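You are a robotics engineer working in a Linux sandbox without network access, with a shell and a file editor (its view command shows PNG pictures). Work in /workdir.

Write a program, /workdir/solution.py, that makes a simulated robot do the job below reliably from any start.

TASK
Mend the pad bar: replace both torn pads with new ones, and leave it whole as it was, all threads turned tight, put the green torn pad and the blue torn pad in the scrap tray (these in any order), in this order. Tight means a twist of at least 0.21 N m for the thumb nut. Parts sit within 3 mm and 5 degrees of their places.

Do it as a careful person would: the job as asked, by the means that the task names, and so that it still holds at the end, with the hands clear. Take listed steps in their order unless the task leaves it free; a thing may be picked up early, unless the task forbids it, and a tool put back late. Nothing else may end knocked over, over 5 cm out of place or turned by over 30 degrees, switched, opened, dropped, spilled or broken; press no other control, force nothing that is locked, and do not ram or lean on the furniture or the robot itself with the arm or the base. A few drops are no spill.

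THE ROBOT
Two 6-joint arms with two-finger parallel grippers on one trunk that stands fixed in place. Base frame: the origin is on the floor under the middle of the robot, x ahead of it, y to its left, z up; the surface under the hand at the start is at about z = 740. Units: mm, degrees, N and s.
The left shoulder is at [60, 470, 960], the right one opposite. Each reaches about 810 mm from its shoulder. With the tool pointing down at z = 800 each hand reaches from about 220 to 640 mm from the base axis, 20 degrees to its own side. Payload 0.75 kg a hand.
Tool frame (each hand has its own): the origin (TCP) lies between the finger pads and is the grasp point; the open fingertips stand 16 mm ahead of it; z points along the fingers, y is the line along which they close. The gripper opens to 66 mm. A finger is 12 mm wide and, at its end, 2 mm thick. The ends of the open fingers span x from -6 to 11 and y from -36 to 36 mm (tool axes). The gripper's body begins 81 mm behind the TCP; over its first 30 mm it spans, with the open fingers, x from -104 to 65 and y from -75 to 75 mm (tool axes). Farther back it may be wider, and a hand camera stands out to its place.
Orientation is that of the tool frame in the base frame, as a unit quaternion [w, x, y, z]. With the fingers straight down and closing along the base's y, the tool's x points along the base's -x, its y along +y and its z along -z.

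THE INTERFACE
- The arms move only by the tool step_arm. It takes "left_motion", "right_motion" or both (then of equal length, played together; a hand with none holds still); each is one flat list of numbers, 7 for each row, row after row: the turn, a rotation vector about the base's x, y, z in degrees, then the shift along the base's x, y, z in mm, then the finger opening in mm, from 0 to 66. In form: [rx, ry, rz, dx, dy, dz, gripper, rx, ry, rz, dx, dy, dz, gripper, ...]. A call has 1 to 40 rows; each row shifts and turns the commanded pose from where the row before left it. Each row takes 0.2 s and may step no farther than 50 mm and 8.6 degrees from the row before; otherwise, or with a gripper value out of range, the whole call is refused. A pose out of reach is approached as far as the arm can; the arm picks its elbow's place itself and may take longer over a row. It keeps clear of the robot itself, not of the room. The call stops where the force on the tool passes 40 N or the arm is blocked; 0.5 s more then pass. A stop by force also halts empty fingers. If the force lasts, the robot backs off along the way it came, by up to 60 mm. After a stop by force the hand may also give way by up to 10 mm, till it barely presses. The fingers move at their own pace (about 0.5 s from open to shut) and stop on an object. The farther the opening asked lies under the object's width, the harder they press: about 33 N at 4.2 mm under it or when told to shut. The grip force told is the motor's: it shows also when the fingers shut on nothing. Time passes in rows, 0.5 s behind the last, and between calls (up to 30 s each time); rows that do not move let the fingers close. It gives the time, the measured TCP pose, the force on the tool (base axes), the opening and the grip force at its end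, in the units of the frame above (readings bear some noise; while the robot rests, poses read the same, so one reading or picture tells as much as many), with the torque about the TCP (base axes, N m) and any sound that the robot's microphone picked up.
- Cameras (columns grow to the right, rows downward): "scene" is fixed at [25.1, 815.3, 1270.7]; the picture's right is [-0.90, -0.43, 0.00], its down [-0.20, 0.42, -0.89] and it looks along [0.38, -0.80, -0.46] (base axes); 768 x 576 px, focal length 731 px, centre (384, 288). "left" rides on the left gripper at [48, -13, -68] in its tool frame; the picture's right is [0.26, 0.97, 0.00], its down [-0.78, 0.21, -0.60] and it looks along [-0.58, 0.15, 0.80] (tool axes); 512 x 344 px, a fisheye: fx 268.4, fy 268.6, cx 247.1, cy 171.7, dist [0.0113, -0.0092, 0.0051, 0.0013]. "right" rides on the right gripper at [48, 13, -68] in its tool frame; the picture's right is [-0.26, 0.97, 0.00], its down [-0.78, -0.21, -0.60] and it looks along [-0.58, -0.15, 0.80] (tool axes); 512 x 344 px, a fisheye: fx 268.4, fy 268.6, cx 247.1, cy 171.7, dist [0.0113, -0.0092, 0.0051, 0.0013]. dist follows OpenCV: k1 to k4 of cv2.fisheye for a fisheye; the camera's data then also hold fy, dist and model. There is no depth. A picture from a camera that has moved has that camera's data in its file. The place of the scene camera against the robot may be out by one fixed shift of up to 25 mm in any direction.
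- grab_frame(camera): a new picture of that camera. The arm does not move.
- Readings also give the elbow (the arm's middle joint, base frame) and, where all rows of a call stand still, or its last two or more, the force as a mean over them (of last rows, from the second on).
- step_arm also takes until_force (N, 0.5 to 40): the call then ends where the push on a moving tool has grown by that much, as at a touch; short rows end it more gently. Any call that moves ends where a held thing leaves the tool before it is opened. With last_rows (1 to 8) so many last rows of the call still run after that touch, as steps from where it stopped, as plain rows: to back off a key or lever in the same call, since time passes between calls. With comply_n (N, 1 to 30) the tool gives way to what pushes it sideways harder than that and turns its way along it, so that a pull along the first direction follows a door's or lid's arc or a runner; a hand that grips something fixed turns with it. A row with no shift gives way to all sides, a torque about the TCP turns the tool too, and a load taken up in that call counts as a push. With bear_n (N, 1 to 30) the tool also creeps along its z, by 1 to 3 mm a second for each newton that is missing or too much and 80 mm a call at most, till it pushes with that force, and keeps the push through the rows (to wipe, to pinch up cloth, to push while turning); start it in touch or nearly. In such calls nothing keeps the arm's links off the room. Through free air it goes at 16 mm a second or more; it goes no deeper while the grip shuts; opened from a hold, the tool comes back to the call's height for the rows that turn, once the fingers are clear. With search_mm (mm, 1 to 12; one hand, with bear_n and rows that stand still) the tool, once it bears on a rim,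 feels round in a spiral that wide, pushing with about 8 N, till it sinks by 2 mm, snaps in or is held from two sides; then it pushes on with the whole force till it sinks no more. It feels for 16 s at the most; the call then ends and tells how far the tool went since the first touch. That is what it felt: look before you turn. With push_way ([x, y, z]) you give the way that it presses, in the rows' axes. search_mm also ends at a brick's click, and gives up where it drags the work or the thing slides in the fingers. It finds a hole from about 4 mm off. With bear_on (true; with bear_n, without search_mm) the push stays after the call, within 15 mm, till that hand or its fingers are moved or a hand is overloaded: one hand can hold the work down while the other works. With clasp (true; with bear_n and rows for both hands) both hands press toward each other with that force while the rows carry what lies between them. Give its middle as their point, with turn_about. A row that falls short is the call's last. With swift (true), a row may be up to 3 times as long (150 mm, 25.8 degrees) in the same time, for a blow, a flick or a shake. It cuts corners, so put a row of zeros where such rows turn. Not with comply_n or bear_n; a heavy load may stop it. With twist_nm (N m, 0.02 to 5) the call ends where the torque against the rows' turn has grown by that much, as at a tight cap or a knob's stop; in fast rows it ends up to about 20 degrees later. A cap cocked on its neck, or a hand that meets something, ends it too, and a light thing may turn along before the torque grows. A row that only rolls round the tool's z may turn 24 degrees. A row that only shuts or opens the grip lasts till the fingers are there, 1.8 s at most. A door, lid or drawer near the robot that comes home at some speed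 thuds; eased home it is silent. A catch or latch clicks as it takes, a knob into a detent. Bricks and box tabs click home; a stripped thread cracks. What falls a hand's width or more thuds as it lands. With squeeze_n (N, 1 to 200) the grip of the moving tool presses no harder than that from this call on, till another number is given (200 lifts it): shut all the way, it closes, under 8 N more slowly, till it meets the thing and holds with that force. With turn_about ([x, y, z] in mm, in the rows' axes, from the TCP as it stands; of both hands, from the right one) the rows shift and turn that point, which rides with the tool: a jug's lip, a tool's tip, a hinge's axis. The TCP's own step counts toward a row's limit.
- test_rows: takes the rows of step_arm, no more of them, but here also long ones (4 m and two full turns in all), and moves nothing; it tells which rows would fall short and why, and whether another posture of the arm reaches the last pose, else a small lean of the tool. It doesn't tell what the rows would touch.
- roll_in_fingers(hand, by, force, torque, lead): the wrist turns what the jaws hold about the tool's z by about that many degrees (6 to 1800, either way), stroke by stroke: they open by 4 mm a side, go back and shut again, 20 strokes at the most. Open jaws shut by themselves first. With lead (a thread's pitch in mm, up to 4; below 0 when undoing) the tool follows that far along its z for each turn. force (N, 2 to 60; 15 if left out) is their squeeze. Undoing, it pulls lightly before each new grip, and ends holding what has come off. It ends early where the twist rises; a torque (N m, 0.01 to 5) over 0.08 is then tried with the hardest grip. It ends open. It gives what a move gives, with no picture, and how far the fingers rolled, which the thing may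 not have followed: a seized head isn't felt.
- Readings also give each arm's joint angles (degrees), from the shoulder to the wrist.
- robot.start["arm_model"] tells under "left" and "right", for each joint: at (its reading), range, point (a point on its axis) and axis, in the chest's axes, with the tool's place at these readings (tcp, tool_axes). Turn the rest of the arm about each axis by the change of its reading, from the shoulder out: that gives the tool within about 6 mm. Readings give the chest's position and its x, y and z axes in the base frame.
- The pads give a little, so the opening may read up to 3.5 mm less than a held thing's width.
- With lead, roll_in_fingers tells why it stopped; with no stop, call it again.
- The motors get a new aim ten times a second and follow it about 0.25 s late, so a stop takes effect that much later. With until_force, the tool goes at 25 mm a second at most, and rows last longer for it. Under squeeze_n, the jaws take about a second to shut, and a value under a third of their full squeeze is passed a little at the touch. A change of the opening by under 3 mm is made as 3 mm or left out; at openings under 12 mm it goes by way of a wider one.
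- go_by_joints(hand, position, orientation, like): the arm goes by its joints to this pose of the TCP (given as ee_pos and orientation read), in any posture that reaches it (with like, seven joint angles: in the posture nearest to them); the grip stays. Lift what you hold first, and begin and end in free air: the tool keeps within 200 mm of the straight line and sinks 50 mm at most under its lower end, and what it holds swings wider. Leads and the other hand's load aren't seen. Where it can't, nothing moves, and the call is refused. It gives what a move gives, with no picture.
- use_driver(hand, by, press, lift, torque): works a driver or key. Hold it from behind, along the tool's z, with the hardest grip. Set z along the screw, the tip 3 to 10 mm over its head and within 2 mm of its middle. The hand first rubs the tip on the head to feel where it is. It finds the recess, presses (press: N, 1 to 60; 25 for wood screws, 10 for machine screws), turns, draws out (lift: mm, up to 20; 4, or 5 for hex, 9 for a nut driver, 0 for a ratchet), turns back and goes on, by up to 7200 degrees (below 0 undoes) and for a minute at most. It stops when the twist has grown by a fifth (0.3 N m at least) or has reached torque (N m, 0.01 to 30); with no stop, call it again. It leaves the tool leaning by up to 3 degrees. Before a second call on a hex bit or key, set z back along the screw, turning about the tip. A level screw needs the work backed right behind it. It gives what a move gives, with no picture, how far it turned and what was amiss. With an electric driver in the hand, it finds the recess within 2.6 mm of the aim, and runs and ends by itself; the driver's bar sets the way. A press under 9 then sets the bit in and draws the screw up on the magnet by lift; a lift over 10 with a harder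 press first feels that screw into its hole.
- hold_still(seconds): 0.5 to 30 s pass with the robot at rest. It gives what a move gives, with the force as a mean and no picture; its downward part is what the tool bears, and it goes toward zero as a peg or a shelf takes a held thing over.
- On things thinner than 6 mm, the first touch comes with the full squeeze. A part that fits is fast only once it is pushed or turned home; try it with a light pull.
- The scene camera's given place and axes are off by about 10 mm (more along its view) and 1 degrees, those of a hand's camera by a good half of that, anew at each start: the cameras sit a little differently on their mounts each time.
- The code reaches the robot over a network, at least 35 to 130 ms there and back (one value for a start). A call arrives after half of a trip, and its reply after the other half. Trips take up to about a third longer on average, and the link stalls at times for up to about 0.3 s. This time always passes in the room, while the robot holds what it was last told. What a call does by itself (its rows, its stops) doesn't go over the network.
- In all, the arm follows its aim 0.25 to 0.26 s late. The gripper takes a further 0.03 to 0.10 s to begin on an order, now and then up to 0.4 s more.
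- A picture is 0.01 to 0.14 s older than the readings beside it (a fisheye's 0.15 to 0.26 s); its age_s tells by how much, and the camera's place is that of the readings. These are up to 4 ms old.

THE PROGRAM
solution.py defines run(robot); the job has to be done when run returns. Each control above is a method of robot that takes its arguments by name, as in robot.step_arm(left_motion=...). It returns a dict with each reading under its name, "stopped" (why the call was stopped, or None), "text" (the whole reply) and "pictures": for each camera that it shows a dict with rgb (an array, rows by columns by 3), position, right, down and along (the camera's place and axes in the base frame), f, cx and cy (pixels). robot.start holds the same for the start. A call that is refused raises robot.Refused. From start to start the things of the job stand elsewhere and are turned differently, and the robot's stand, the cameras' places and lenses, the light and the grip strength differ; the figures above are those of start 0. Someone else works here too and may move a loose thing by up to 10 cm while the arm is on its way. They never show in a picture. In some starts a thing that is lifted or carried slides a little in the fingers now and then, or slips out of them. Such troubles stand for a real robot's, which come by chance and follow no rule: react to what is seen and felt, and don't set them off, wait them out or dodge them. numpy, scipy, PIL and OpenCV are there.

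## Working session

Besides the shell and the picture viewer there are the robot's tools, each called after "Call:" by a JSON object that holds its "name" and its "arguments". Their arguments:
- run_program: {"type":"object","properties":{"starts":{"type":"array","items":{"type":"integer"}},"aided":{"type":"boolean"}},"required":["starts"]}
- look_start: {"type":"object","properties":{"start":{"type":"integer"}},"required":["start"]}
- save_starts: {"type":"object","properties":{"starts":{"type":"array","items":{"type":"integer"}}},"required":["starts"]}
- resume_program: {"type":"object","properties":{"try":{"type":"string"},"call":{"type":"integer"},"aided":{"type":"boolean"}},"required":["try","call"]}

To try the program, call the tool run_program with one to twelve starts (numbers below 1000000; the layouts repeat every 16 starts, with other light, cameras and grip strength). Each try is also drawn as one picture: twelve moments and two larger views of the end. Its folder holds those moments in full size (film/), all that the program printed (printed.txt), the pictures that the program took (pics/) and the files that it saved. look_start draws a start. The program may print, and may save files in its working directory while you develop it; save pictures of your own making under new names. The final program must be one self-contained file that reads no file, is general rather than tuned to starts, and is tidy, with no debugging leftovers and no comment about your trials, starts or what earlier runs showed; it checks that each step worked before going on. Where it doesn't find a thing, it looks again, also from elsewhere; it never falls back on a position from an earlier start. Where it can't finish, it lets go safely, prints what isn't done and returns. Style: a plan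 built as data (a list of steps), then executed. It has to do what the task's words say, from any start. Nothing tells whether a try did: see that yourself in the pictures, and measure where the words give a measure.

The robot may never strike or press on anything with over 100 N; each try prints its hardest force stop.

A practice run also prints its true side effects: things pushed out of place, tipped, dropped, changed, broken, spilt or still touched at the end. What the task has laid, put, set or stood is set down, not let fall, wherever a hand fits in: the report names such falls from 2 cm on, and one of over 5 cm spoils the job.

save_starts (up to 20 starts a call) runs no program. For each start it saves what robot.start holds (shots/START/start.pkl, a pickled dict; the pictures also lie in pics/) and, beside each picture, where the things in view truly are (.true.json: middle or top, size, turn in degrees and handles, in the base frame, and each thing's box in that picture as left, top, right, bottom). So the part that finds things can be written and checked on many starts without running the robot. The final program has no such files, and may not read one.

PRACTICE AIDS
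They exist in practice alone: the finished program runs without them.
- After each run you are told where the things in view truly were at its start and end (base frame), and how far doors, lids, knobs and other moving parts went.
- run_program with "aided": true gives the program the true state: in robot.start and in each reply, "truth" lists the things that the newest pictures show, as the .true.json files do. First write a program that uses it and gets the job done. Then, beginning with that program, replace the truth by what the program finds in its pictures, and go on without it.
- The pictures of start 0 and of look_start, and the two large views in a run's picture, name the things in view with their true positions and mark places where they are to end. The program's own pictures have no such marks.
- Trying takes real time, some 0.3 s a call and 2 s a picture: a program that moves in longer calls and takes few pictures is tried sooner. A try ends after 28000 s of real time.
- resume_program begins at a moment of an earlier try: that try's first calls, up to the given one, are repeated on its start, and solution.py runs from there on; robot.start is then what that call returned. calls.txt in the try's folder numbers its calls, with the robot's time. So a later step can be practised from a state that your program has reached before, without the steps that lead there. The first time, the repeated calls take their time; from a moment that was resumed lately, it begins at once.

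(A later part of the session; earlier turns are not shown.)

```bash
cd /workdir/dev; wc -l p*.py devlib.py devrun.py; cat p1_core.py p2_arm.py
```

```text
  383 p1_core.py
  328 p2_arm.py
  127 p3_model.py
  289 p4_bench.py
  457 p5_job.py
   41 pl0.py
   32 pl1.py
   34 devlib.py
   44 devrun.py
 1735 total
from dataclasses import dataclass
from itertools import islice, product

import cv2
import numpy as np
from numpy.linalg import inv, norm
from scipy.spatial import ConvexHull
from scipy.spatial.transform import Rotation

# ---------------------------------------------------------------- rigid motions (mm, degrees)

X, Y, Z = np.eye(3)
DOWN = np.diag([-1.0, 1.0, -1.0])


class Trouble(Exception):
    """A step did not work."""


def rot(vector):
    return cv2.Rodrigues(np.radians(np.asarray(vector, float)))[0]


def rotvec(R):
    return Rotation.from_matrix(R).as_rotvec(degrees=True)


def pose(R=np.eye(3), p=(0, 0, 0)):
    T = np.eye(4)
    T[:3, :3], T[:3, 3] = R, p
    return T


def shift(x=0.0, y=0.0, z=0.0):
    return pose(p=(x, y, z))


def apply(T, points):
    return np.asarray(points, float) @ T[:3, :3].T + T[:3, 3]


def yawed(angle):
    return pose(rot(Z * angle))


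def twist(x, pivot):
    """The motion that turns by x[3:] about pivot and then shifts by x[:3]."""
    R = rot(x[3:])
    return pose(R, pivot + np.asarray(x[:3]) - R @ pivot)


def gap(A, B):
    """Shift and turn that lead from pose A to pose B."""
    return np.r_[B[:3, 3] - A[:3, 3], rotvec(B[:3, :3] @ A[:3, :3].T)]


def heading(v):
    return np.degrees(np.arctan2(v[..., 1], v[..., 0]))


def wrap(angle, period=360.0):
    return (angle + period / 2) % period - period / 2


def tilt(T):
    return np.degrees(np.arccos(np.clip(T[2, 2], -1, 1)))


# ---------------------------------------------------------------- pictures

# Middle and spread of log red/green, log blue/green and log brightness (spread down, up), balanced on the table mat.
COLOURS = {
    "table": ((-.29, -.17, 0.0), (.07, .07, .35, .35)),
    "green": ((-.42, -1.0, -.15), (.16, .38, .95, .6)),
    "red": ((.80, -.08, -.15), (.30, .13, .95, .6)),
    "blue": ((-.40, .48, -.15), (.17, .17, .95, .6)),
    "white": ((.02, -.04, .35), (.07, .07, .35, .35)),
    "wood": ((.22, -.45, 0.0), (.09, .16, .9, .55)),
    "yellow": ((.16, -1.15, .2), (.09, .40, .7, .45)),
    "black": ((-.02, .03, -1.1), (.11, .12, .5, .5)),
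    "metal": ((-.03, 0.0, .1), (.10, .07, .6, .6)),
    "chrome": ((-.02, .01, -.4), (.08, .07, 1.1, 1.1)),
}
COLOUR = {name: i for i, name in enumerate([*COLOURS, "any"])}
MAT_RGB = np.float32([110, 150, 125])


class View:
    """A picture with its camera's pose and, for each pixel, how well it suits each colour."""

    def __init__(self, picture, T=None):
        self.rgb = picture["rgb"]
        self.h, self.w = self.rgb.shape[:2]
        axes = np.array([picture["right"], picture["down"], picture["along"]]).T
        self.T = pose(axes, picture["position"]) if T is None else T
        self.dist = picture.get("dist")
        self.f = np.array([picture["f"], picture.get("fy", picture["f"])])
        self.c = np.array([picture["cx"], picture["cy"]])
        smooth = cv2.GaussianBlur(self.rgb.astype(np.float32), (0, 0), 0.7)
        a, b, _ = self.tints(smooth)
        mat = (a < -.12) & (a > -.55) & (b > -.38) & (b < .05) & (smooth[..., 1] > 50)
        self.img = smooth * MAT_RGB / (np.median(smooth[mat], 0) if mat.sum() > 500 else MAT_RGB)
        a, b, light = self.tints(self.img)
        vivid = np.minimum(1.145 / (1 + 20 / np.maximum(self.img.mean(2), 1)), 1)  # colours fade in the shade
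        like = np.dstack([np.exp(-.5 * (((a - m[0] * vivid) / s[0]) ** 2 + ((b - m[1] * vivid) / s[1]) ** 2
                                        + ((light - m[2]) / np.where(light < m[2], s[2], s[3])) ** 2))
                          for m, s in COLOURS.values()])
        like /= like + .25 * like.max(2, keepdims=True) + .003
        self.like = np.dstack([like, np.full_like(a, .8)]).astype(np.float16)
        self.clear = np.ones((self.h // 4, self.w // 4), bool)

    @staticmethod
    def tints(img):
        log = np.log(img + 10)
        return log[..., 0] - log[..., 1], log[..., 2] - log[..., 1], np.log((img.mean(2) + 10) / 138)

    def bend(self, angle):
        return np.polyval([*self.dist[::-1], 1], angle * angle)

    def pixel(self, points):
        p = (points - self.T[:3, 3]) @ self.T[:3, :3]
        if self.dist is None:
            return self.c + self.f * p[..., :2] / np.maximum(p[..., 2:], 1e-3)
        r = np.hypot(p[..., 0], p[..., 1]) + 1e-9
        angle = np.minimum(np.arctan2(r, p[..., 2]), 1.6)
        return self.c + self.f * p[..., :2] * (angle * self.bend(angle) / r)[..., None]

    def ray(self, pixels):
        m = (np.asarray(pixels, float) - self.c) / self.f
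        r = norm(m, axis=-1) + 1e-9
        angle = np.arctan(r)
        if self.dist is not None:
            for _ in range(5):
                angle = r / self.bend(angle)
        d = np.concatenate([m * (np.sin(angle) / r)[..., None], np.cos(angle)[..., None]], -1)
        return d @ self.T[:3, :3].T

    def at_height(self, pixels, z):
        d = self.ray(pixels)
        return self.T[:3, 3] + d * ((z - self.T[2, 3]) / np.minimum(d[..., 2], -1e-3))[..., None]

    def inside(self, u, margin=4):
        lit = norm((u - self.c) / self.f, axis=-1) < 1.08
        return lit & (u > margin).all(-1) & (u[..., 0] < self.w - 1 - margin) & (u[..., 1] < self.h - 1 - margin)

    def mask(self, bodies):
        """Marks the part of the picture that these bodies hide."""
        rows, columns = np.indices(self.clear.shape)
        hidden = cast(self, bodies, np.c_[columns.ravel(), rows.ravel()] * 4 + 1.5)[0] >= 0
        self.clear = cv2.dilate(hidden.reshape(rows.shape).astype(np.uint8), np.ones((3, 3))) == 0

    def shows(self, u):
        x, y = np.moveaxis((u / 4).astype(int), -1, 0)
        return self.inside(u) & self.clear[y.clip(0, self.h // 4 - 1), x.clip(0, self.w // 4 - 1)]

    def suits(self, u, colour):
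        x, y = np.moveaxis(np.rint(u).astype(int), -1, 0)
        return self.like[y.clip(0, self.h - 1), x.clip(0, self.w - 1), colour].astype(np.float32)


class Solid:
    """A convex body of one colour, with upright bores (y, radius). Only a traced outline is sought in pictures."""

    def __init__(self, points, colour=None, traced=True, bores=()):
        self.points, self.tint, self.bores = np.asarray(points, float), colour, bores
        self.colour = COLOUR.get(colour, -1)
        self.traced = traced and colour is not None
        hull = ConvexHull(self.points)
        self.planes, face = np.unique(hull.equations.round(6), axis=0, return_inverse=True)
        face = face.ravel()
        edges = np.array([(tri[k - 2], tri[k - 1], face[i], face[j])
                          for i, (tri, near) in enumerate(zip(hull.simplices, hull.neighbors))
                          for k, j in enumerate(near) if i < j and face[i] != face[j]])
        self.ends, self.faces = self.points[edges[:, :2]], edges[:, 2:]
        self.middle = self.points.mean(0)
        self.radius = norm(self.points - self.middle, axis=1).max()

    def scaled(self, by):
        return Solid(self.points * by, self.tint, self.traced, self.bores)

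    def hit(self, eye, rays):
        depth = np.full(len(rays), np.inf)
        m = self.middle - eye
        near = np.flatnonzero(m @ m - (rays @ m) ** 2 < self.radius ** 2)
        if len(near):
            slope = rays[near] @ self.planes[:, :3].T
            t = -(self.planes[:, :3] @ eye + self.planes[:, 3]) / np.where(slope == 0, 1e-12, slope)
            enter, leave = np.where(slope < 0, t, 0).max(1), np.where(slope >= 0, t, np.inf).min(1)
            met = (enter < leave) & (leave > 0)
            for y, radius in self.bores:
                off = [norm((eye + rays[near] * end[:, None] - Y * y)[:, :2], axis=1) for end in (enter, leave)]
                met &= np.maximum(*off) > radius
            depth[near] = np.where(met, enter, np.inf)
        return depth

    def distance(self, points):
        return (points @ self.planes[:, :3].T + self.planes[:, 3]).max(1)

    def outline(self, eye, step):
        """Points on the outline, step radians apart, with their outward normals."""
        front = self.planes[:, :3] @ eye + self.planes[:, 3] > 0
        ends = self.ends[front[self.faces[:, 0]] != front[self.faces[:, 1]]]
        outward = ends.mean(1) - self.middle
        for (y, radius), z in product(self.bores, (self.points[:, 2].min(), self.points[:, 2].max())):
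            rim = ring(radius, z, 36, (0, y))
            ends = np.vstack([ends, np.stack([rim, np.roll(rim, 1, 0)], 1)])
            outward = np.vstack([outward, (0, y, z) - rim])
        along, sight = ends[:, 1] - ends[:, 0], ends.mean(1) - eye
        normal = np.cross(sight, along)
        length = norm(normal, axis=1) / (sight ** 2).sum(1)
        normal *= (np.sign((normal * outward).sum(1)) / (norm(normal, axis=1) + 1e-12))[:, None]
        run = np.r_[0, np.cumsum(length)]
        at = np.arange(step / 2, run[-1], step)
        i = np.searchsorted(run, at) - 1
        return ends[i, 0] + along[i] * ((at - run[i]) / length[i])[:, None], normal[i]


def grid(xs, ys, zs):
    return np.array(list(product(xs, ys, zs)), float)


def ring(radius, z, count, at=(0, 0)):
    a = np.arange(count) * 2 * np.pi / count
    return np.c_[at[0] + radius * np.cos(a), at[1] + radius * np.sin(a), np.full(count, z)]


def box(xs, ys, zs, colour=None, **options):
    return Solid(grid(xs, ys, zs), colour, **options)


def lathe(profile, colour=None, at=(0, 0), sides=24, **options):
    return Solid(np.vstack([ring(radius, z, sides, at) for radius, z in profile]), colour, **options)


def placed(solids, T):
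    return [(solid, T) for solid in solids]


def cast(view, bodies, pixels):
    """Index of the body that each pixel shows (-1 for none) and its distance."""
    rays = view.ray(pixels)
    best, who = np.full(len(rays), np.inf), np.full(len(rays), -1)
    for i, (solid, T) in enumerate(bodies):
        depth = solid.hit((view.T[:3, 3] - T[:3, 3]) @ T[:3, :3], rays @ T[:3, :3])
        nearer = depth < best
        best[nearer], who[nearer] = depth[nearer], i
    return who, best


def clearance(points, bodies, limit=40.0):
    """How near the points come to the bodies (at most limit)."""
    for solid, T in bodies:
        near = norm(points - apply(T, solid.middle), axis=1) < solid.radius + max(limit, 0)
        if near.any():
            limit = min(limit, solid.distance((points[near] - T[:3, 3]) @ T[:3, :3]).min())
    return limit


def visible_edges(view, bodies, others, step=4.0):
    """Outline points that should show, their normals in the picture and the colours inside and outside."""
    points, normals, owner = [], [], []
    for i, (solid, T) in enumerate(bodies):
        if solid.traced:
            p, n = solid.outline((view.T[:3, 3] - T[:3, 3]) @ T[:3, :3], step / view.f[0])
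            points.append(apply(T, p))
            normals.append(n @ T[:3, :3].T)
            owner += [i] * len(p)
    points, normals, owner = np.vstack(points), np.vstack(normals), np.array(owner, int)
    u = view.pixel(points)
    shown = view.inside(u)
    points, normals, owner, u = points[shown], normals[shown], owner[shown], u[shown]
    tangent = view.pixel(points + 1e-3 * np.cross(normals, points - view.T[:3, 3])) - u
    n = tangent[:, ::-1] * (1, -1) / (norm(tangent, axis=1, keepdims=True) + 1e-12)
    n *= np.sign(((view.pixel(points + .1 * normals) - u) * n).sum(1))[:, None]
    everything = bodies + others
    colours = np.array([solid.colour for solid, _ in everything] + [COLOUR["table"]])
    on, behind, beyond = cast(view, everything, np.vstack([u - .3 * n, u - 2 * n, u + 2 * n]))[0].reshape(3, -1)
    inner, outer = colours[owner], colours[beyond]
    keep = (on == owner) & (colours[behind] == inner) & (outer != inner) & (outer >= 0)
    return points[keep], n[keep], inner[keep], outer[keep]


def seek_edges(view, u, n, inner, outer, span):
    """Offsets along the normals to the best step from the inner to the outer colour, and which were found."""
    s = np.arange(-span - 3, span + 3.01, .5)
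    line = u[:, None] + n[:, None] * s[:, None]
    across = (n[:, ::-1] * (-1, 1))[:, None]
    profile = sum(cv2.remap(view.img, (line + k * across).astype(np.float32), None, cv2.INTER_LINEAR,
                            borderMode=cv2.BORDER_REPLICATE) for k in (-1, 0, 1)) / 3
    slope = norm(profile[:, 2:] - profile[:, :-2], axis=2)[:, 4:-4]
    slope *= np.sqrt(np.maximum(90 / (profile.mean((1, 2)) + 5), 1))[:, None]
    a, b = view.suits(line, inner[:, None]), view.suits(line, outer[:, None])
    match = a[:, 2:-10] * np.maximum(b[:, 10:-2], .35 * (1 - a[:, 10:-2]))
    middle = slope[:, 1:-1]
    peak = (middle >= slope[:, :-2]) & (middle > slope[:, 2:]) & (middle > 4)
    score = peak * match * np.sqrt(np.minimum(middle, 25)) * np.exp(-.5 * (s[6:-6] / span) ** 2)
    i, j = np.arange(len(u)), score.argmax(1)
    before, top, after = slope[i, j], slope[i, j + 1], slope[i, j + 2]
    offset = s[6:-6][j] + .25 * (after - before) / np.maximum(2 * top - before - after, 1e-6)
    return offset, peak[i, j] & (match[i, j] > .12)


class Fit:
    """Moves a model, against a prior, until its edges lie on those in one or more pictures.

    edges(D) gives (view, points, normals, inner, outer) for each picture, for the model moved by D.
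    The prior is six standard deviations, or a covariance, of shift and turn about pivot.
    """

    def __init__(self, edges, pivot, prior, spans):
        prior = np.asarray(prior, float)
        weight = inv(prior if prior.ndim == 2 else np.diag(prior ** 2))
        pivot = np.array(pivot, float)
        self.x, self.D, self.info = np.zeros(6), np.eye(4), np.zeros((6, 6))
        self.found, self.share = 0, 0.0
        for span in spans:
            matches, total = [], 0
            for view, points, n, inner, outer in edges(self.D):
                total += len(points)
                if len(points):
                    u = view.pixel(points)
                    offset, ok = seek_edges(view, u, n, inner, outer, span)
                    matches.append((view, apply(inv(self.D), points[ok]), n[ok], ((u * n).sum(1) + offset)[ok]))
            if sum(len(m[1]) for m in matches) < 6:
                return

            def misses(x):
                D = twist(x, pivot)
                return np.concatenate([(v.pixel(apply(D, p)) * n).sum(1) - goal for v, p, n, goal in matches])

            for scale in np.geomspace(span, max(span / 6, .6), 6):
                r = misses(self.x)
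                J = np.column_stack([(misses(self.x + e) - r) * 100 for e in np.eye(6) * .01])
                Jw = J.T / (1 + (r / scale) ** 2) ** 2 / max(scale, 1) ** 2
                self.info = Jw @ J
                self.x = self.x - np.linalg.solve(self.info + weight, Jw @ r + weight @ self.x)
            self.D = twist(self.x, pivot)
        self.found = int((abs(misses(self.x)) < 1.2).sum())
        self.share = self.found / total
< truncated lines 351-403 >
...           # by each newton of load, for each mm of lever

# Variances of an arm's errors: six joint zeros, the fingers' frame on the wrist (6), droop with reach (2), the stand (3).
DOUBT = np.diag(np.array([3, 1.5, 1.8, 3, 3, 2.5, .8, .6, 1.2, .3, .3, .5, .15, .2, 20, 20, 2]) ** 2)

REACH = (225.0, 601.0)  # of the wrist from the shoulder
HAND = 199.7            # from the wrist to the TCP
STAND = (186.0, 858.0)  # how far forward and up the robot's stand keeps the hands away
OPEN = 66.0
# Three straight edges of the finger on the +y side, measured from its inner face.
FINGER_EDGES = np.array([[(-1.04, -.08, 16), (8.77, -.08, 16)], [(-23.2, 6.11, -45), (-1.04, -.08, 16)],
                         [(8.77, 1.92, 16), (16.98, 19.88, -25)]])
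FINGER_HULLS = [
    [(9.2, -.3, 16.5), (-1.6, -.3, 16.5), (9.2, 2.5, 16.5), (-1.6, 2.5, 16.5), (-34, 8, -75), (18.5, 23, -30),
     (12, 8, -75), (-20, 40, -75)],
    grid((0, 25), (13, 45), (-75, -31))]
FINGERS = {side: [Solid(np.array(h) * (1, side, 1)) for h in FINGER_HULLS] for side in (1, -1)}
FINGER_POINTS = np.vstack([np.linspace(a, b, 12) for a, b in (
    ((8.8, 0, 16), (14, 6, -45)), ((-1, 0, 16), (-23, 6, -45)), ((4, 2, 16), (0, 28, -45)),
    ((8.8, 2, 16), (21, 28, -45)), ((-1, 2, 16), (-23, 28, -45)))] + [grid((10, 23), (30, 45), [-33])])
BODY_POINTS = np.vstack([grid((-35, -5, 25), np.linspace(-72, 72, 7), [-81]), grid((38, 50, 62), (-25, 0, 25), [-60]),
                         grid(np.linspace(-104, 65, 9), np.linspace(-75, 75, 7), [-110]),
                         grid((-135, 70), (-75, 0, 75), (-120, -150))])


def hand_points(T, opening):
    fingers = [(FINGER_POINTS + Y * opening / 2) * (1, side, 1) for side in (1, -1)]
    return apply(T, np.vstack(fingers + [BODY_POINTS]))


class Shot(View):
    """A picture from a hand's camera, whose pose follows what is learnt about the arm afterwards."""

    def __init__(self, arm):
        super().__init__(arm.robot.grab_frame(camera=arm.side)["pictures"][arm.side])
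        self.arm, self.q, self.width = arm, arm.q, arm.width
        self.update()

    def update(self, D=np.eye(4)):
        self.hand = D @ self.arm.true_pose(self.q)
        self.T = self.hand @ self.arm.mount
        return self

    def fingers(self):
        return [b for side in (1, -1) for b in placed(FINGERS[side], self.hand @ shift(y=side * self.width / 2))]

    def held(self):
        return self.arm.load.bodies(self.hand @ self.arm.hold, self.arm.hold) if self.arm.load else []


class Arm:
    """One arm: its kinematics, what the camera has taught about its errors, and moves that allow for friction.

    Poses passed in and out are true poses of the fingers, not those that the motors read.
    """

    def __init__(self, robot, side):
        self.robot, self.side = robot, side
        start = robot.start
        model, chest = start["arm_model"][side], np.round(start["chest position"])
        self.q0 = np.array(model["at"])[JOINTS]
        self.limits = np.array(model["range"])[JOINTS]
        self.points = np.array(model["point"])[JOINTS] + chest
        self.axes = np.array(model["axis"])[JOINTS]
        self.axes /= norm(self.axes, axis=1, keepdims=True)
        self.home = pose(Rotation.from_matrix(np.array(model["tool_axes"]).T).as_matrix(), model["tcp"] + chest)
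        self.outward = np.sign(self.points[1, 1])
        self.errors, self.doubt = np.zeros(17), DOUBT
        self.read(start)
        self.q_seen = self.q
        self.mount = inv(self.forward(self.q)) @ View(start["pictures"][side]).T
        self.command = pose(DOWN, self.forward(self.q)[:3, 3] + (1, 0, 8))
        self.lag = np.zeros(6)  # the part of each joint's trail that is learnt on the way
        self.opening = OPEN
        self.rested = True
        self.load = None                # the thing in the fingers
        self.hold = self.caught = None  # its pose in them: as last seen, and as it was gripped or has slid to

    # ---- kinematics

    def forward(self, q, jacobian=False):
        T, axes, points = np.eye(4), [], []
        for axis, point, turn in zip(self.axes, self.points, q - self.q0):
            axes.append(T[:3, :3] @ axis)
            points.append(apply(T, point))
            R = rot(axis * turn)
            T = T @ pose(R, point - R @ point)
        T = T @ self.home
        if not jacobian:
            return T
        return T, np.vstack([np.radians(np.cross(axes, T[:3, 3] - points)).T, np.transpose(axes)])

    def true_pose(self, q, errors=None):
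        e = self.errors if errors is None else errors
        reach = norm(self.forward(q)[:2, 3] - self.points[1, :2]) / 100 - 4.5
        q = q + e[:6] + np.r_[0, e[12:14] * reach, 0, 0, 0]
        return shift(*e[14:]) @ self.forward(q) @ pose(rot(e[9:12]), e[6:9])

    def solve(self, T, q, model=None):
        """Joint readings near q that put the fingers at T, or None."""
        scale = np.array([1, 1, 1, 3, 3, 3])
        for _ in range(30):
            miss = gap((model or self.true_pose)(q), T) * scale
            if abs(miss).max() < .01:
                return q
            J = self.forward(q + (0 if model else self.errors[:6]), True)[1] * scale[:, None]
            step = np.linalg.solve(J.T @ J + 1e-3 * np.eye(6), J.T @ miss)
            q = q + step * min(1, 20 / abs(step).max())
        return None

    @property
    def shoulder(self):
        return self.points[1] + self.errors[14:]

    def span(self, T):
        """From the shoulder to the wrist."""
        return T[:3, 3] - HAND * T[:3, 2] - self.shoulder

    def reaches(self, T):
        span = self.span(T)
        return norm(span[:2]) > REACH[0] and norm(span) < REACH[1]

    def posture(self, T):
        """Joint readings for T that keep away from the limits, or None."""
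        if not self.reaches(T):
            return None
        swing = -self.outward * heading(self.span(T))
        q = self.solve(T, np.array([swing, 25, 75, 0, 75, swing + self.outward * (heading(T[:3, 1]) - 90)]))
        if q is None:
            return None
        q[5] = wrap(q[5])
        free = (q > self.limits[:, 0] + 4).all() and (q < self.limits[:, 1] - 4).all()
        points = hand_points(self.forward(q), OPEN)
        barred = ((points[:, 0] < STAND[0]) & (points[:, 2] < STAND[1])).any()
        return q if free and q[4] > 18 and not barred else None

    def within_reach(self, T):
        """T, moved level toward the shoulder or away from it as far as needed."""
        span = self.span(T)
        far = norm(span[:2])
        fit = np.clip(far, REACH[0] + 1, np.sqrt((REACH[1] - 1) ** 2 - span[2] ** 2))
        return shift(*span[:2] * (fit / far - 1)) @ T

    @property
    def T(self):
        return self.true_pose(self.q)

    @property
    def p(self):
        return self.T[:3, 3]

    def extent(self, T):
        """Points on the hand and its load, with the hand at T."""
        points = hand_points(T, self.width)
        return np.vstack([points, apply(T @ self.hold, self.load.kind.cloud)]) if self.load else points

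    def read(self, reply):
        q = np.array(reply[self.side + "_joint angles"])[JOINTS]
        T, J = self.forward(q, True)
        J, miss = J[:3] / .04, (reply[self.side + "_ee_pos"] - T[:3, 3]) / .04
        self.q = q + np.linalg.solve(J.T @ J + np.eye(6) / .03 ** 2, J.T @ miss)
        self.width = reply[self.side + "_width"]
        self.force = np.array(reply[self.side + "_force"])
        self.torque = np.dot(reply[self.side + "_moment"], -T[:3, 2])

    # ---- camera and calibration

    def look(self):
        if not self.rested:
            self.rest()
        view = Shot(self)
        view.mask(view.fingers() + view.held())
        return view

    def calibrate_camera(self):
        """Finds how the camera sits against the fingers, from their edges at several openings."""
        shots = []
        for opening in (20, 42, OPEN):
            self.grip(opening)
            view = self.look()
            view.T = self.mount
            shots.append((view, self.width))
        t = np.linspace(.12, .9, 12)[:, None]

        def edges(D):
            for (view, width), side in product(shots, (1, -1)):
                for a, b in (FINGER_EDGES + Y * width / 2) * (1, side, 1):
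                    points = apply(D, a + (b - a) * t)
                    along = side * (view.pixel(points + 1e-3 * (b - a)) - view.pixel(points))
                    n = along[:, ::-1] * (1, -1) / norm(along, axis=1, keepdims=True)
                    yield view, points, n, np.full(len(t), COLOUR["black"]), np.full(len(t), COLOUR["table"])

        fit = Fit(edges, self.mount[:3, 3], [6, 6, 6, .5, .5, .5], (40, 30, 20, 10, 5, 3, 3))
        self.note("camera", fit.share, fit.x)
        if fit.share > .7:
            self.mount = inv(fit.D) @ self.mount
        return fit.share > .7

    def realign(self, D):
        """Takes it that all that was reckoned so far truly lies moved by the level motion D."""
        self.errors[14:16] += (apply(D, self.shoulder) - self.shoulder)[:2]
        self.errors[0] -= self.outward * heading(D[:3, 0])

    def localise(self, view, landmarks, others, spans=(10, 5, 3), guess=np.eye(4)):
        """Refines the arm's errors from a picture of landmarks, starting with the hand moved by guess; gives whether it could."""
        travel = min(abs(view.q - self.q_seen).max(), 60) / 60
        self.doubt = self.doubt + np.diag(np.r_[[.04, .04, .06, .08, .08, .08], [.15] * 3, [0] * 8] ** 2) * travel
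        self.q_seen, T = view.q, view.update().hand
        H = np.column_stack([gap(T, self.true_pose(view.q, self.errors + e)) * 100 for e in np.eye(17) * .01])
        spread = H @ self.doubt @ H.T
        loose = 2 * spread + np.diag(np.array([1.5, 1.5, 1.5, .6, .6, .6]) ** 2)
        fit = fit_bodies([view.update(guess)], landmarks, others, view.hand[:3, 3], loose, spans)
        view.update()
        self.note("    localise", self.side, fit.found, fit.share, fit.x)
        if fit.found < 40 or fit.share < .45:
            return False
        noise = inv(fit.info * .3 + inv(loose) * .01) + np.diag(np.array([.15, .15, .2, .08, .08, .08]) ** 2)
        seen = gap(T, guess @ T) - np.linalg.solve(fit.info + inv(loose) * .01, (fit.info + inv(loose)) @ fit.x)
        gain = self.doubt @ H.T @ inv(spread + noise)
        self.errors = self.errors + gain @ seen
        self.doubt = self.doubt - gain @ H @ self.doubt
        view.update()
        return True

    # ---- motion

    def aim(self, q, way=0, press=0.0):
        """The command that takes the joints to q, each moving its way, and presses down there with so many newtons."""
        lever = self.forward(q, True)[1][2]
        borne = (self.load.kind.weight if self.load else 0) - press
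        return self.forward(q + self.lag + lever * (SAG + GIVE * borne) + way * (STICK + RUB * abs(lever)))

    def send(self, commands, opening=None):
        """Plays commanded poses, a row or more each."""
        self.opening, self.rested = self.opening if opening is None else opening, False
        rows, last = [], self.command
        for T in commands:
            step = gap(last, T)
            spin = norm(np.cross(step[3:], last[:3, 2])) + norm(step[:3]) < 1e-3
            n = int(max(norm(step[:3]) / 45, norm(step[3:]) / (23.9 if spin else 8.4))) + 1
            rows += [[*step[3:] / n, *step[:3] / n, self.opening]] * n
            last = T
        for i in range(0, len(rows), 40):
            reply = self.robot.step_arm(**{self.side + "_motion": np.ravel(rows[i:i + 40]).tolist()})
            self.read(reply)
            if reply["stopped"]:
                self.command = self.forward(self.q)
                raise Trouble(f"the {self.side} arm stopped: {reply['stopped'].split(': ', 1)[-1].split(';')[0]}")
        self.command = last

    def rest(self):
        """Sets the command where no joint is urged either way, so that the arm neither creeps nor presses."""
        self.send([self.aim(self.q)])
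        self.rested = True

    def settle(self):
        """Rests in free air by an absolute command: rows are relative, and their sum strays from what is reckoned."""
        self.lag = self.lag * .6
        T = self.aim(self.q)
        try:
            self.read(self.robot.go_by_joints(
                hand=self.side, position=T[:3, 3].tolist(), like=np.insert(self.q, 2, 0).tolist(),
                orientation=np.roll(Rotation.from_matrix(T[:3, :3]).as_quat(), 1).tolist()))
        except self.robot.Refused as refusal:
            self.note("REFUSED", refusal)
            return
        self.command, self.rested = T, True

    def grip(self, opening):
        self.send([self.aim(self.q)] + [self.aim(self.q)] * 2, opening)

    def follow(self, postures, free=True, press=0.0):
        """Goes through the postures, one to a row. In free air it learns from where it comes to rest."""
        commands, last, way, run = [], self.q.copy(), np.zeros(6), np.zeros(6)
        for q in postures:
            step = (q - last) * (abs(q - last) > .06)
            run = run * (step * way >= 0) + abs(step)
            way, last = np.where(step == 0, way, np.sign(step)), last + step
            commands.append(self.aim(q, way, press))
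        self.send(commands)
        if free:
            self.lag = np.clip(self.lag + .35 * np.clip(q - self.q, -1, 1) * (run > .3), -UNSURE, UNSURE)

    def postures(self, poses):
        path = [self.q]
        for T in poses:
            q = self.solve(T, path[-1])
            if q is None or (q < self.limits[:, 0]).any() or (q > self.limits[:, 1]).any():
                raise Trouble(f"the {self.side} arm cannot reach {T[:3, 3].round()}")
            path.append(q)
        return path[1:]

    def line(self, T, pace):
        start = self.T
        step = gap(start, T)
        n = int(max(norm(step[:3]) / pace, norm(step[3:]) / 7.5)) + 1
        return self.postures([twist(step * k / n, start[:3, 3]) @ start for k in range(1, n + 1)])

    def move(self, T, pace=15.0, **options):
        """Goes straight to T, pace mm to a row."""
        self.follow(self.line(T, pace), **options)

    def approach(self, T, within=1.0, tries=3, pace=8.0):
        """Comes down on T with a run-up for every joint, which is the only way they stop where they should."""
        for _ in range(tries):
            miss = gap(self.T, T)
            if norm(miss[:3] * (1, 1, .5)) < within and norm(miss[3:]) < .7 * within:
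                return
            path = self.line(shift(z=6) @ T, pace)
            goal = self.solve(T, path[-1])
            run = goal - path[-1]
            run = np.where(run < -.01, -1, 1) * np.maximum(abs(run), .4)
            self.follow(path[:-1] + [goal - run * k for k in (1, 1, .75, .5, .25, 0)])

    def roll(self, by):
        """Turns the last joint alone; above 0 is anticlockwise from above."""
        n = int(abs(by) / 23) + 1
        self.send([self.command @ yawed(-by * k / n) for k in range(1, n + 1)])
```

```bash
cd /workdir/dev; cat p3_model.py
```

```text
# ---------------------------------------------------------------- the things (origins under their middles)

TABLE_Z = 740.0
BASE_TOP, PLATE_SEAT, SPACER_SEAT, NUT_SEAT, STUD_TOP = 20.0, 32.0, 40.0, 64.0, 76.0
THREAD, FREE, TURNS = 7.5, 2130.0, 2350.0  # from tight to free: a nut's rise, its least and its usual turn
STUD_Y = {"left": 142.0, "right": -142.0}
SLOT_Y = {"green": 96.0, "red": 32.0, "white": -32.0, "blue": -96.0}
DOME = [(18.8, 12), (18.6, 19.1), (17.6, 25.2), (15.8, 31.2), (13.55, 36.3), (10.65, 40.3), (7.85, 43.7), (4.75, 45.7), (.1, 46.4)]
BOTH = (-1, 1)


@dataclass(eq=False)
class Kind:
    solids: list
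    marks: list                   # groups of (colour, points) by which it is found
    period: float = 360           # the turn after which it looks the same
    berth: float = 8              # the room that hands keep from it
    pinch: tuple = (3.5, 12, 0)   # x and z of the point between the fingers that takes it, and its height on it
    grips: tuple = ()             # the hand's turns against it
    opening: float = OPEN
    width: tuple = (0, 0)         # what the opening may read when it is held
    entry: float = 0              # how far above its seat in the bar it first meets a rim
    play: float = 0               # how far off it may be there and still go in
    weight: float = 0
    squash: float = 0             # the share by which it gets narrower between the fingers

    def __post_init__(self):
        self.points = np.vstack([solid.points for solid in self.solids])
        self.radius = norm(self.points[:, :2], axis=1).max()
        low, high = self.points.min(0), self.points.max(0)
        self.height = high[2]
        self.squeezed = [[solid.scaled(1 - self.squash * axis) for solid in self.solids] for axis in (X, Y)]
        self.cloud = grid(*(np.linspace(a, b, int((b - a) / 15) + 2) for a, b in zip(low, high)))

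    def grasp(self, yaw, lean):
        """The hand's pose against the thing."""
        x, z, height = self.pinch
        return shift(z=height) @ yawed(yaw) @ pose(rot(Y * lean) @ DOWN) @ shift(-x, 0, -z)

    def yaws(self, step):
        return np.arange(0, self.period or 1, step)


def around(x, y, z):
    return np.vstack([grid((-x, x), (-.7 * y, 0, .7 * y), [z]), grid((-.7 * x, 0, .7 * x), (-y, y), [z])])


def pad(colour, torn=False):
    solids = [box((-23.9, 23.9), (-23.9, 23.9), (0, 12), "wood"), lathe(DOME, colour)]
    if torn:
        solids = [solids[0], lathe(DOME[:4], colour), lathe(DOME[3:], "any", traced=False)]
    marks = [(colour, ring(15, 16, 8)), ("black" if torn else colour, ring(4, 41, 6)),
             ("wood", grid((-20, 20), (-20, 20), [12])), ("table", around(31, 31, 6))]
    return Kind(solids, marks, 90, pinch=(3.5, 12, 7.5), grips=(0, 90, 180, 270), width=(41, 50), entry=4, play=.7,
                weight=.4, squash=.032)


BASE = Kind(
    [box((-46.85, 33.05), (-160.8, 160.8), (19.9, 20), "metal"),
     box((-46.85, 33.05), (-160.8, 160.8), (0, 19.8), "table", traced=False)]
    + [box((-44.3, -33.2), (y - 20.1, y + 20.1), (20.1, 20.2), colour, traced=colour != "white") for colour, y in SLOT_Y.items()]
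    + [box((-11.4, 11.4), (s * 160.8, s * 181), (3.1, 3.2), "metal") for s in BOTH]
    + [box((-27.5, 27.5), (y + s * 24.7, y + s * 27.5), (20, 23), "metal", traced=False)
       for y in SLOT_Y.values() for s in BOTH]
    + [lathe([(4, 20), (4, 75), (3, 76)], at=(0, y), sides=12) for y in STUD_Y.values()],
    [("red", np.vstack([ring(9, 80, 4, (0, y)) for y in STUD_Y.values()] + [ring(8, 50, 4, (0, SLOT_Y["red"]))])),
     ("white", ring(8, 50, 4, (0, SLOT_Y["white"]))), ("black", grid((-19, 19), (-125, -64, 0, 64, 125), [40])),
     ("table", grid((-68, 52), (-140, -70, 0, 70, 140), [20]))],
    berth=1.5)
PLATE = Kind(
    [box((-26.9, 26.9), (-158, 158), (0, 8), "black", bores=[(y, 19.9) for y in SLOT_Y.values()])],
    [("black", grid((-17, 0, 17), (-150, -128, -64, 0, 64, 128, 150), [8])),
     ("table", grid((-8, 8), SLOT_Y.values(), [4])), ("table", around(38, 168, 4))],
    180, 3, (3.5, 12, 5), (90, 270), OPEN, (50, 57), STUD_TOP - PLATE_SEAT, 1.2, .9)
SPACER = Kind(
    [lathe([(9, 23.9), (9, 24)], "chrome"), lathe([(5, 24.1), (5, 24.2)], "any"), lathe([(9, 0), (9, 23.8)], "table", traced=False)],
    [("chrome", ring(7, 24, 10)), ("table", ring(13, 24, 10))],
    0, 4, (3.5, 12, 10), tuple(range(0, 360, 30)), 36, (13, 20), STUD_TOP - SPACER_SEAT, 2, .3)
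NUT = Kind(
    [lathe([(13.8, 8), (13.8, 18.7)], "red"), lathe([(4.15, 19.6), (4.15, 19.7)], "black"), lathe([(7, 0), (7, 8)])]
    + [lathe([(5, 8), (5, 18.7)], "red", 11 * rot(Z * a)[:2, 0], 12) for a in range(30, 390, 60)],
    [("red", ring(9, 17, 8)), ("red", apply(yawed(30), ring(14.3, 19, 6))), ("table", ring(23, 14, 10))],
    60, 4, (.7, 5.8, 13.8), tuple(range(30, 390, 60)), 44, (24, 33), STUD_TOP - NUT_SEAT - THREAD, 1.3, .1)
TRAY = Kind(
    [box((-82, 82), (-57, 57), (0, 1), "yellow", traced=False)]
    + [box((s * 82, s * 85), (-50, 50), (0, 30), "yellow") for s in BOTH]
    + [box((-75, 75), (s * 57, s * 60), (0, 30), "yellow") for s in BOTH]
    + [Solid([(s * x, t * y, z) for x, y in ((75, 60), (72, 57), (82, 47), (85, 50), (82, 57)) for z in (0, 30)],
             "yellow", False) for s in BOTH for t in BOTH],
    [("yellow", around(78, 53, 30)), ("table", around(96, 71, 26))],
    180, 4)
TRAY_FLOOR = 4.0
LEAFLET = Kind(
    [Solid([(x, y, z) for x, z in ((-96, 0), (57, 265), (96, 0)) for y in (-210, 210)], "white")],
    [("white", np.vstack([grid([-96 + z * 153 / 265], np.linspace(-200, 200, 11), [z]) for z in (8, 70, 140)])),
     ("table", grid([-106], np.linspace(-200, 200, 9), [0])), ("table", grid((-90, -70), (-222, 222), [0]))],
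    berth=15)


class Thing:
    def __init__(self, name, kind, seat=None):
        self.name, self.kind, self.seat = name, kind, seat
        self.T = None        # its pose, once known
        self.seated = False  # it sits at its seat in the bar
        self.lost = False    # it has fallen or been pushed, and T is only where it was last
        self.firm = False    # its pose is sure, so it serves as a landmark
        self.undone = 0.0    # the degrees by which a nut on its stud is short of tight

    def bodies(self, T=None, hold=None):
        solids = self.kind.solids if hold is None else self.kind.squeezed[int(abs(hold[1, 1]) > .7)]
        return placed(solids, self.T if T is None else T)


def all_things():
    things = [Thing("bar", BASE, shift()), Thing("plate", PLATE, shift(z=PLATE_SEAT)),
              Thing("tray", TRAY), Thing("leaflet", LEAFLET)]
    for side, y in STUD_Y.items():
        things += [Thing(f"{side} spacer", SPACER, shift(0, y, SPACER_SEAT)), Thing(f"{side} nut", NUT, shift(0, y, NUT_SEAT))]
    for colour, y in SLOT_Y.items():
        seat = shift(0, y, BASE_TOP)
        if colour in ("green", "blue"):
            things += [Thing(f"torn {colour} pad", pad(colour, True), seat), Thing(f"new {colour} pad", pad(colour), seat)]
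        else:
            things.append(Thing(f"{colour} pad", pad(colour), seat))
    return {thing.name: thing for thing in things}
```

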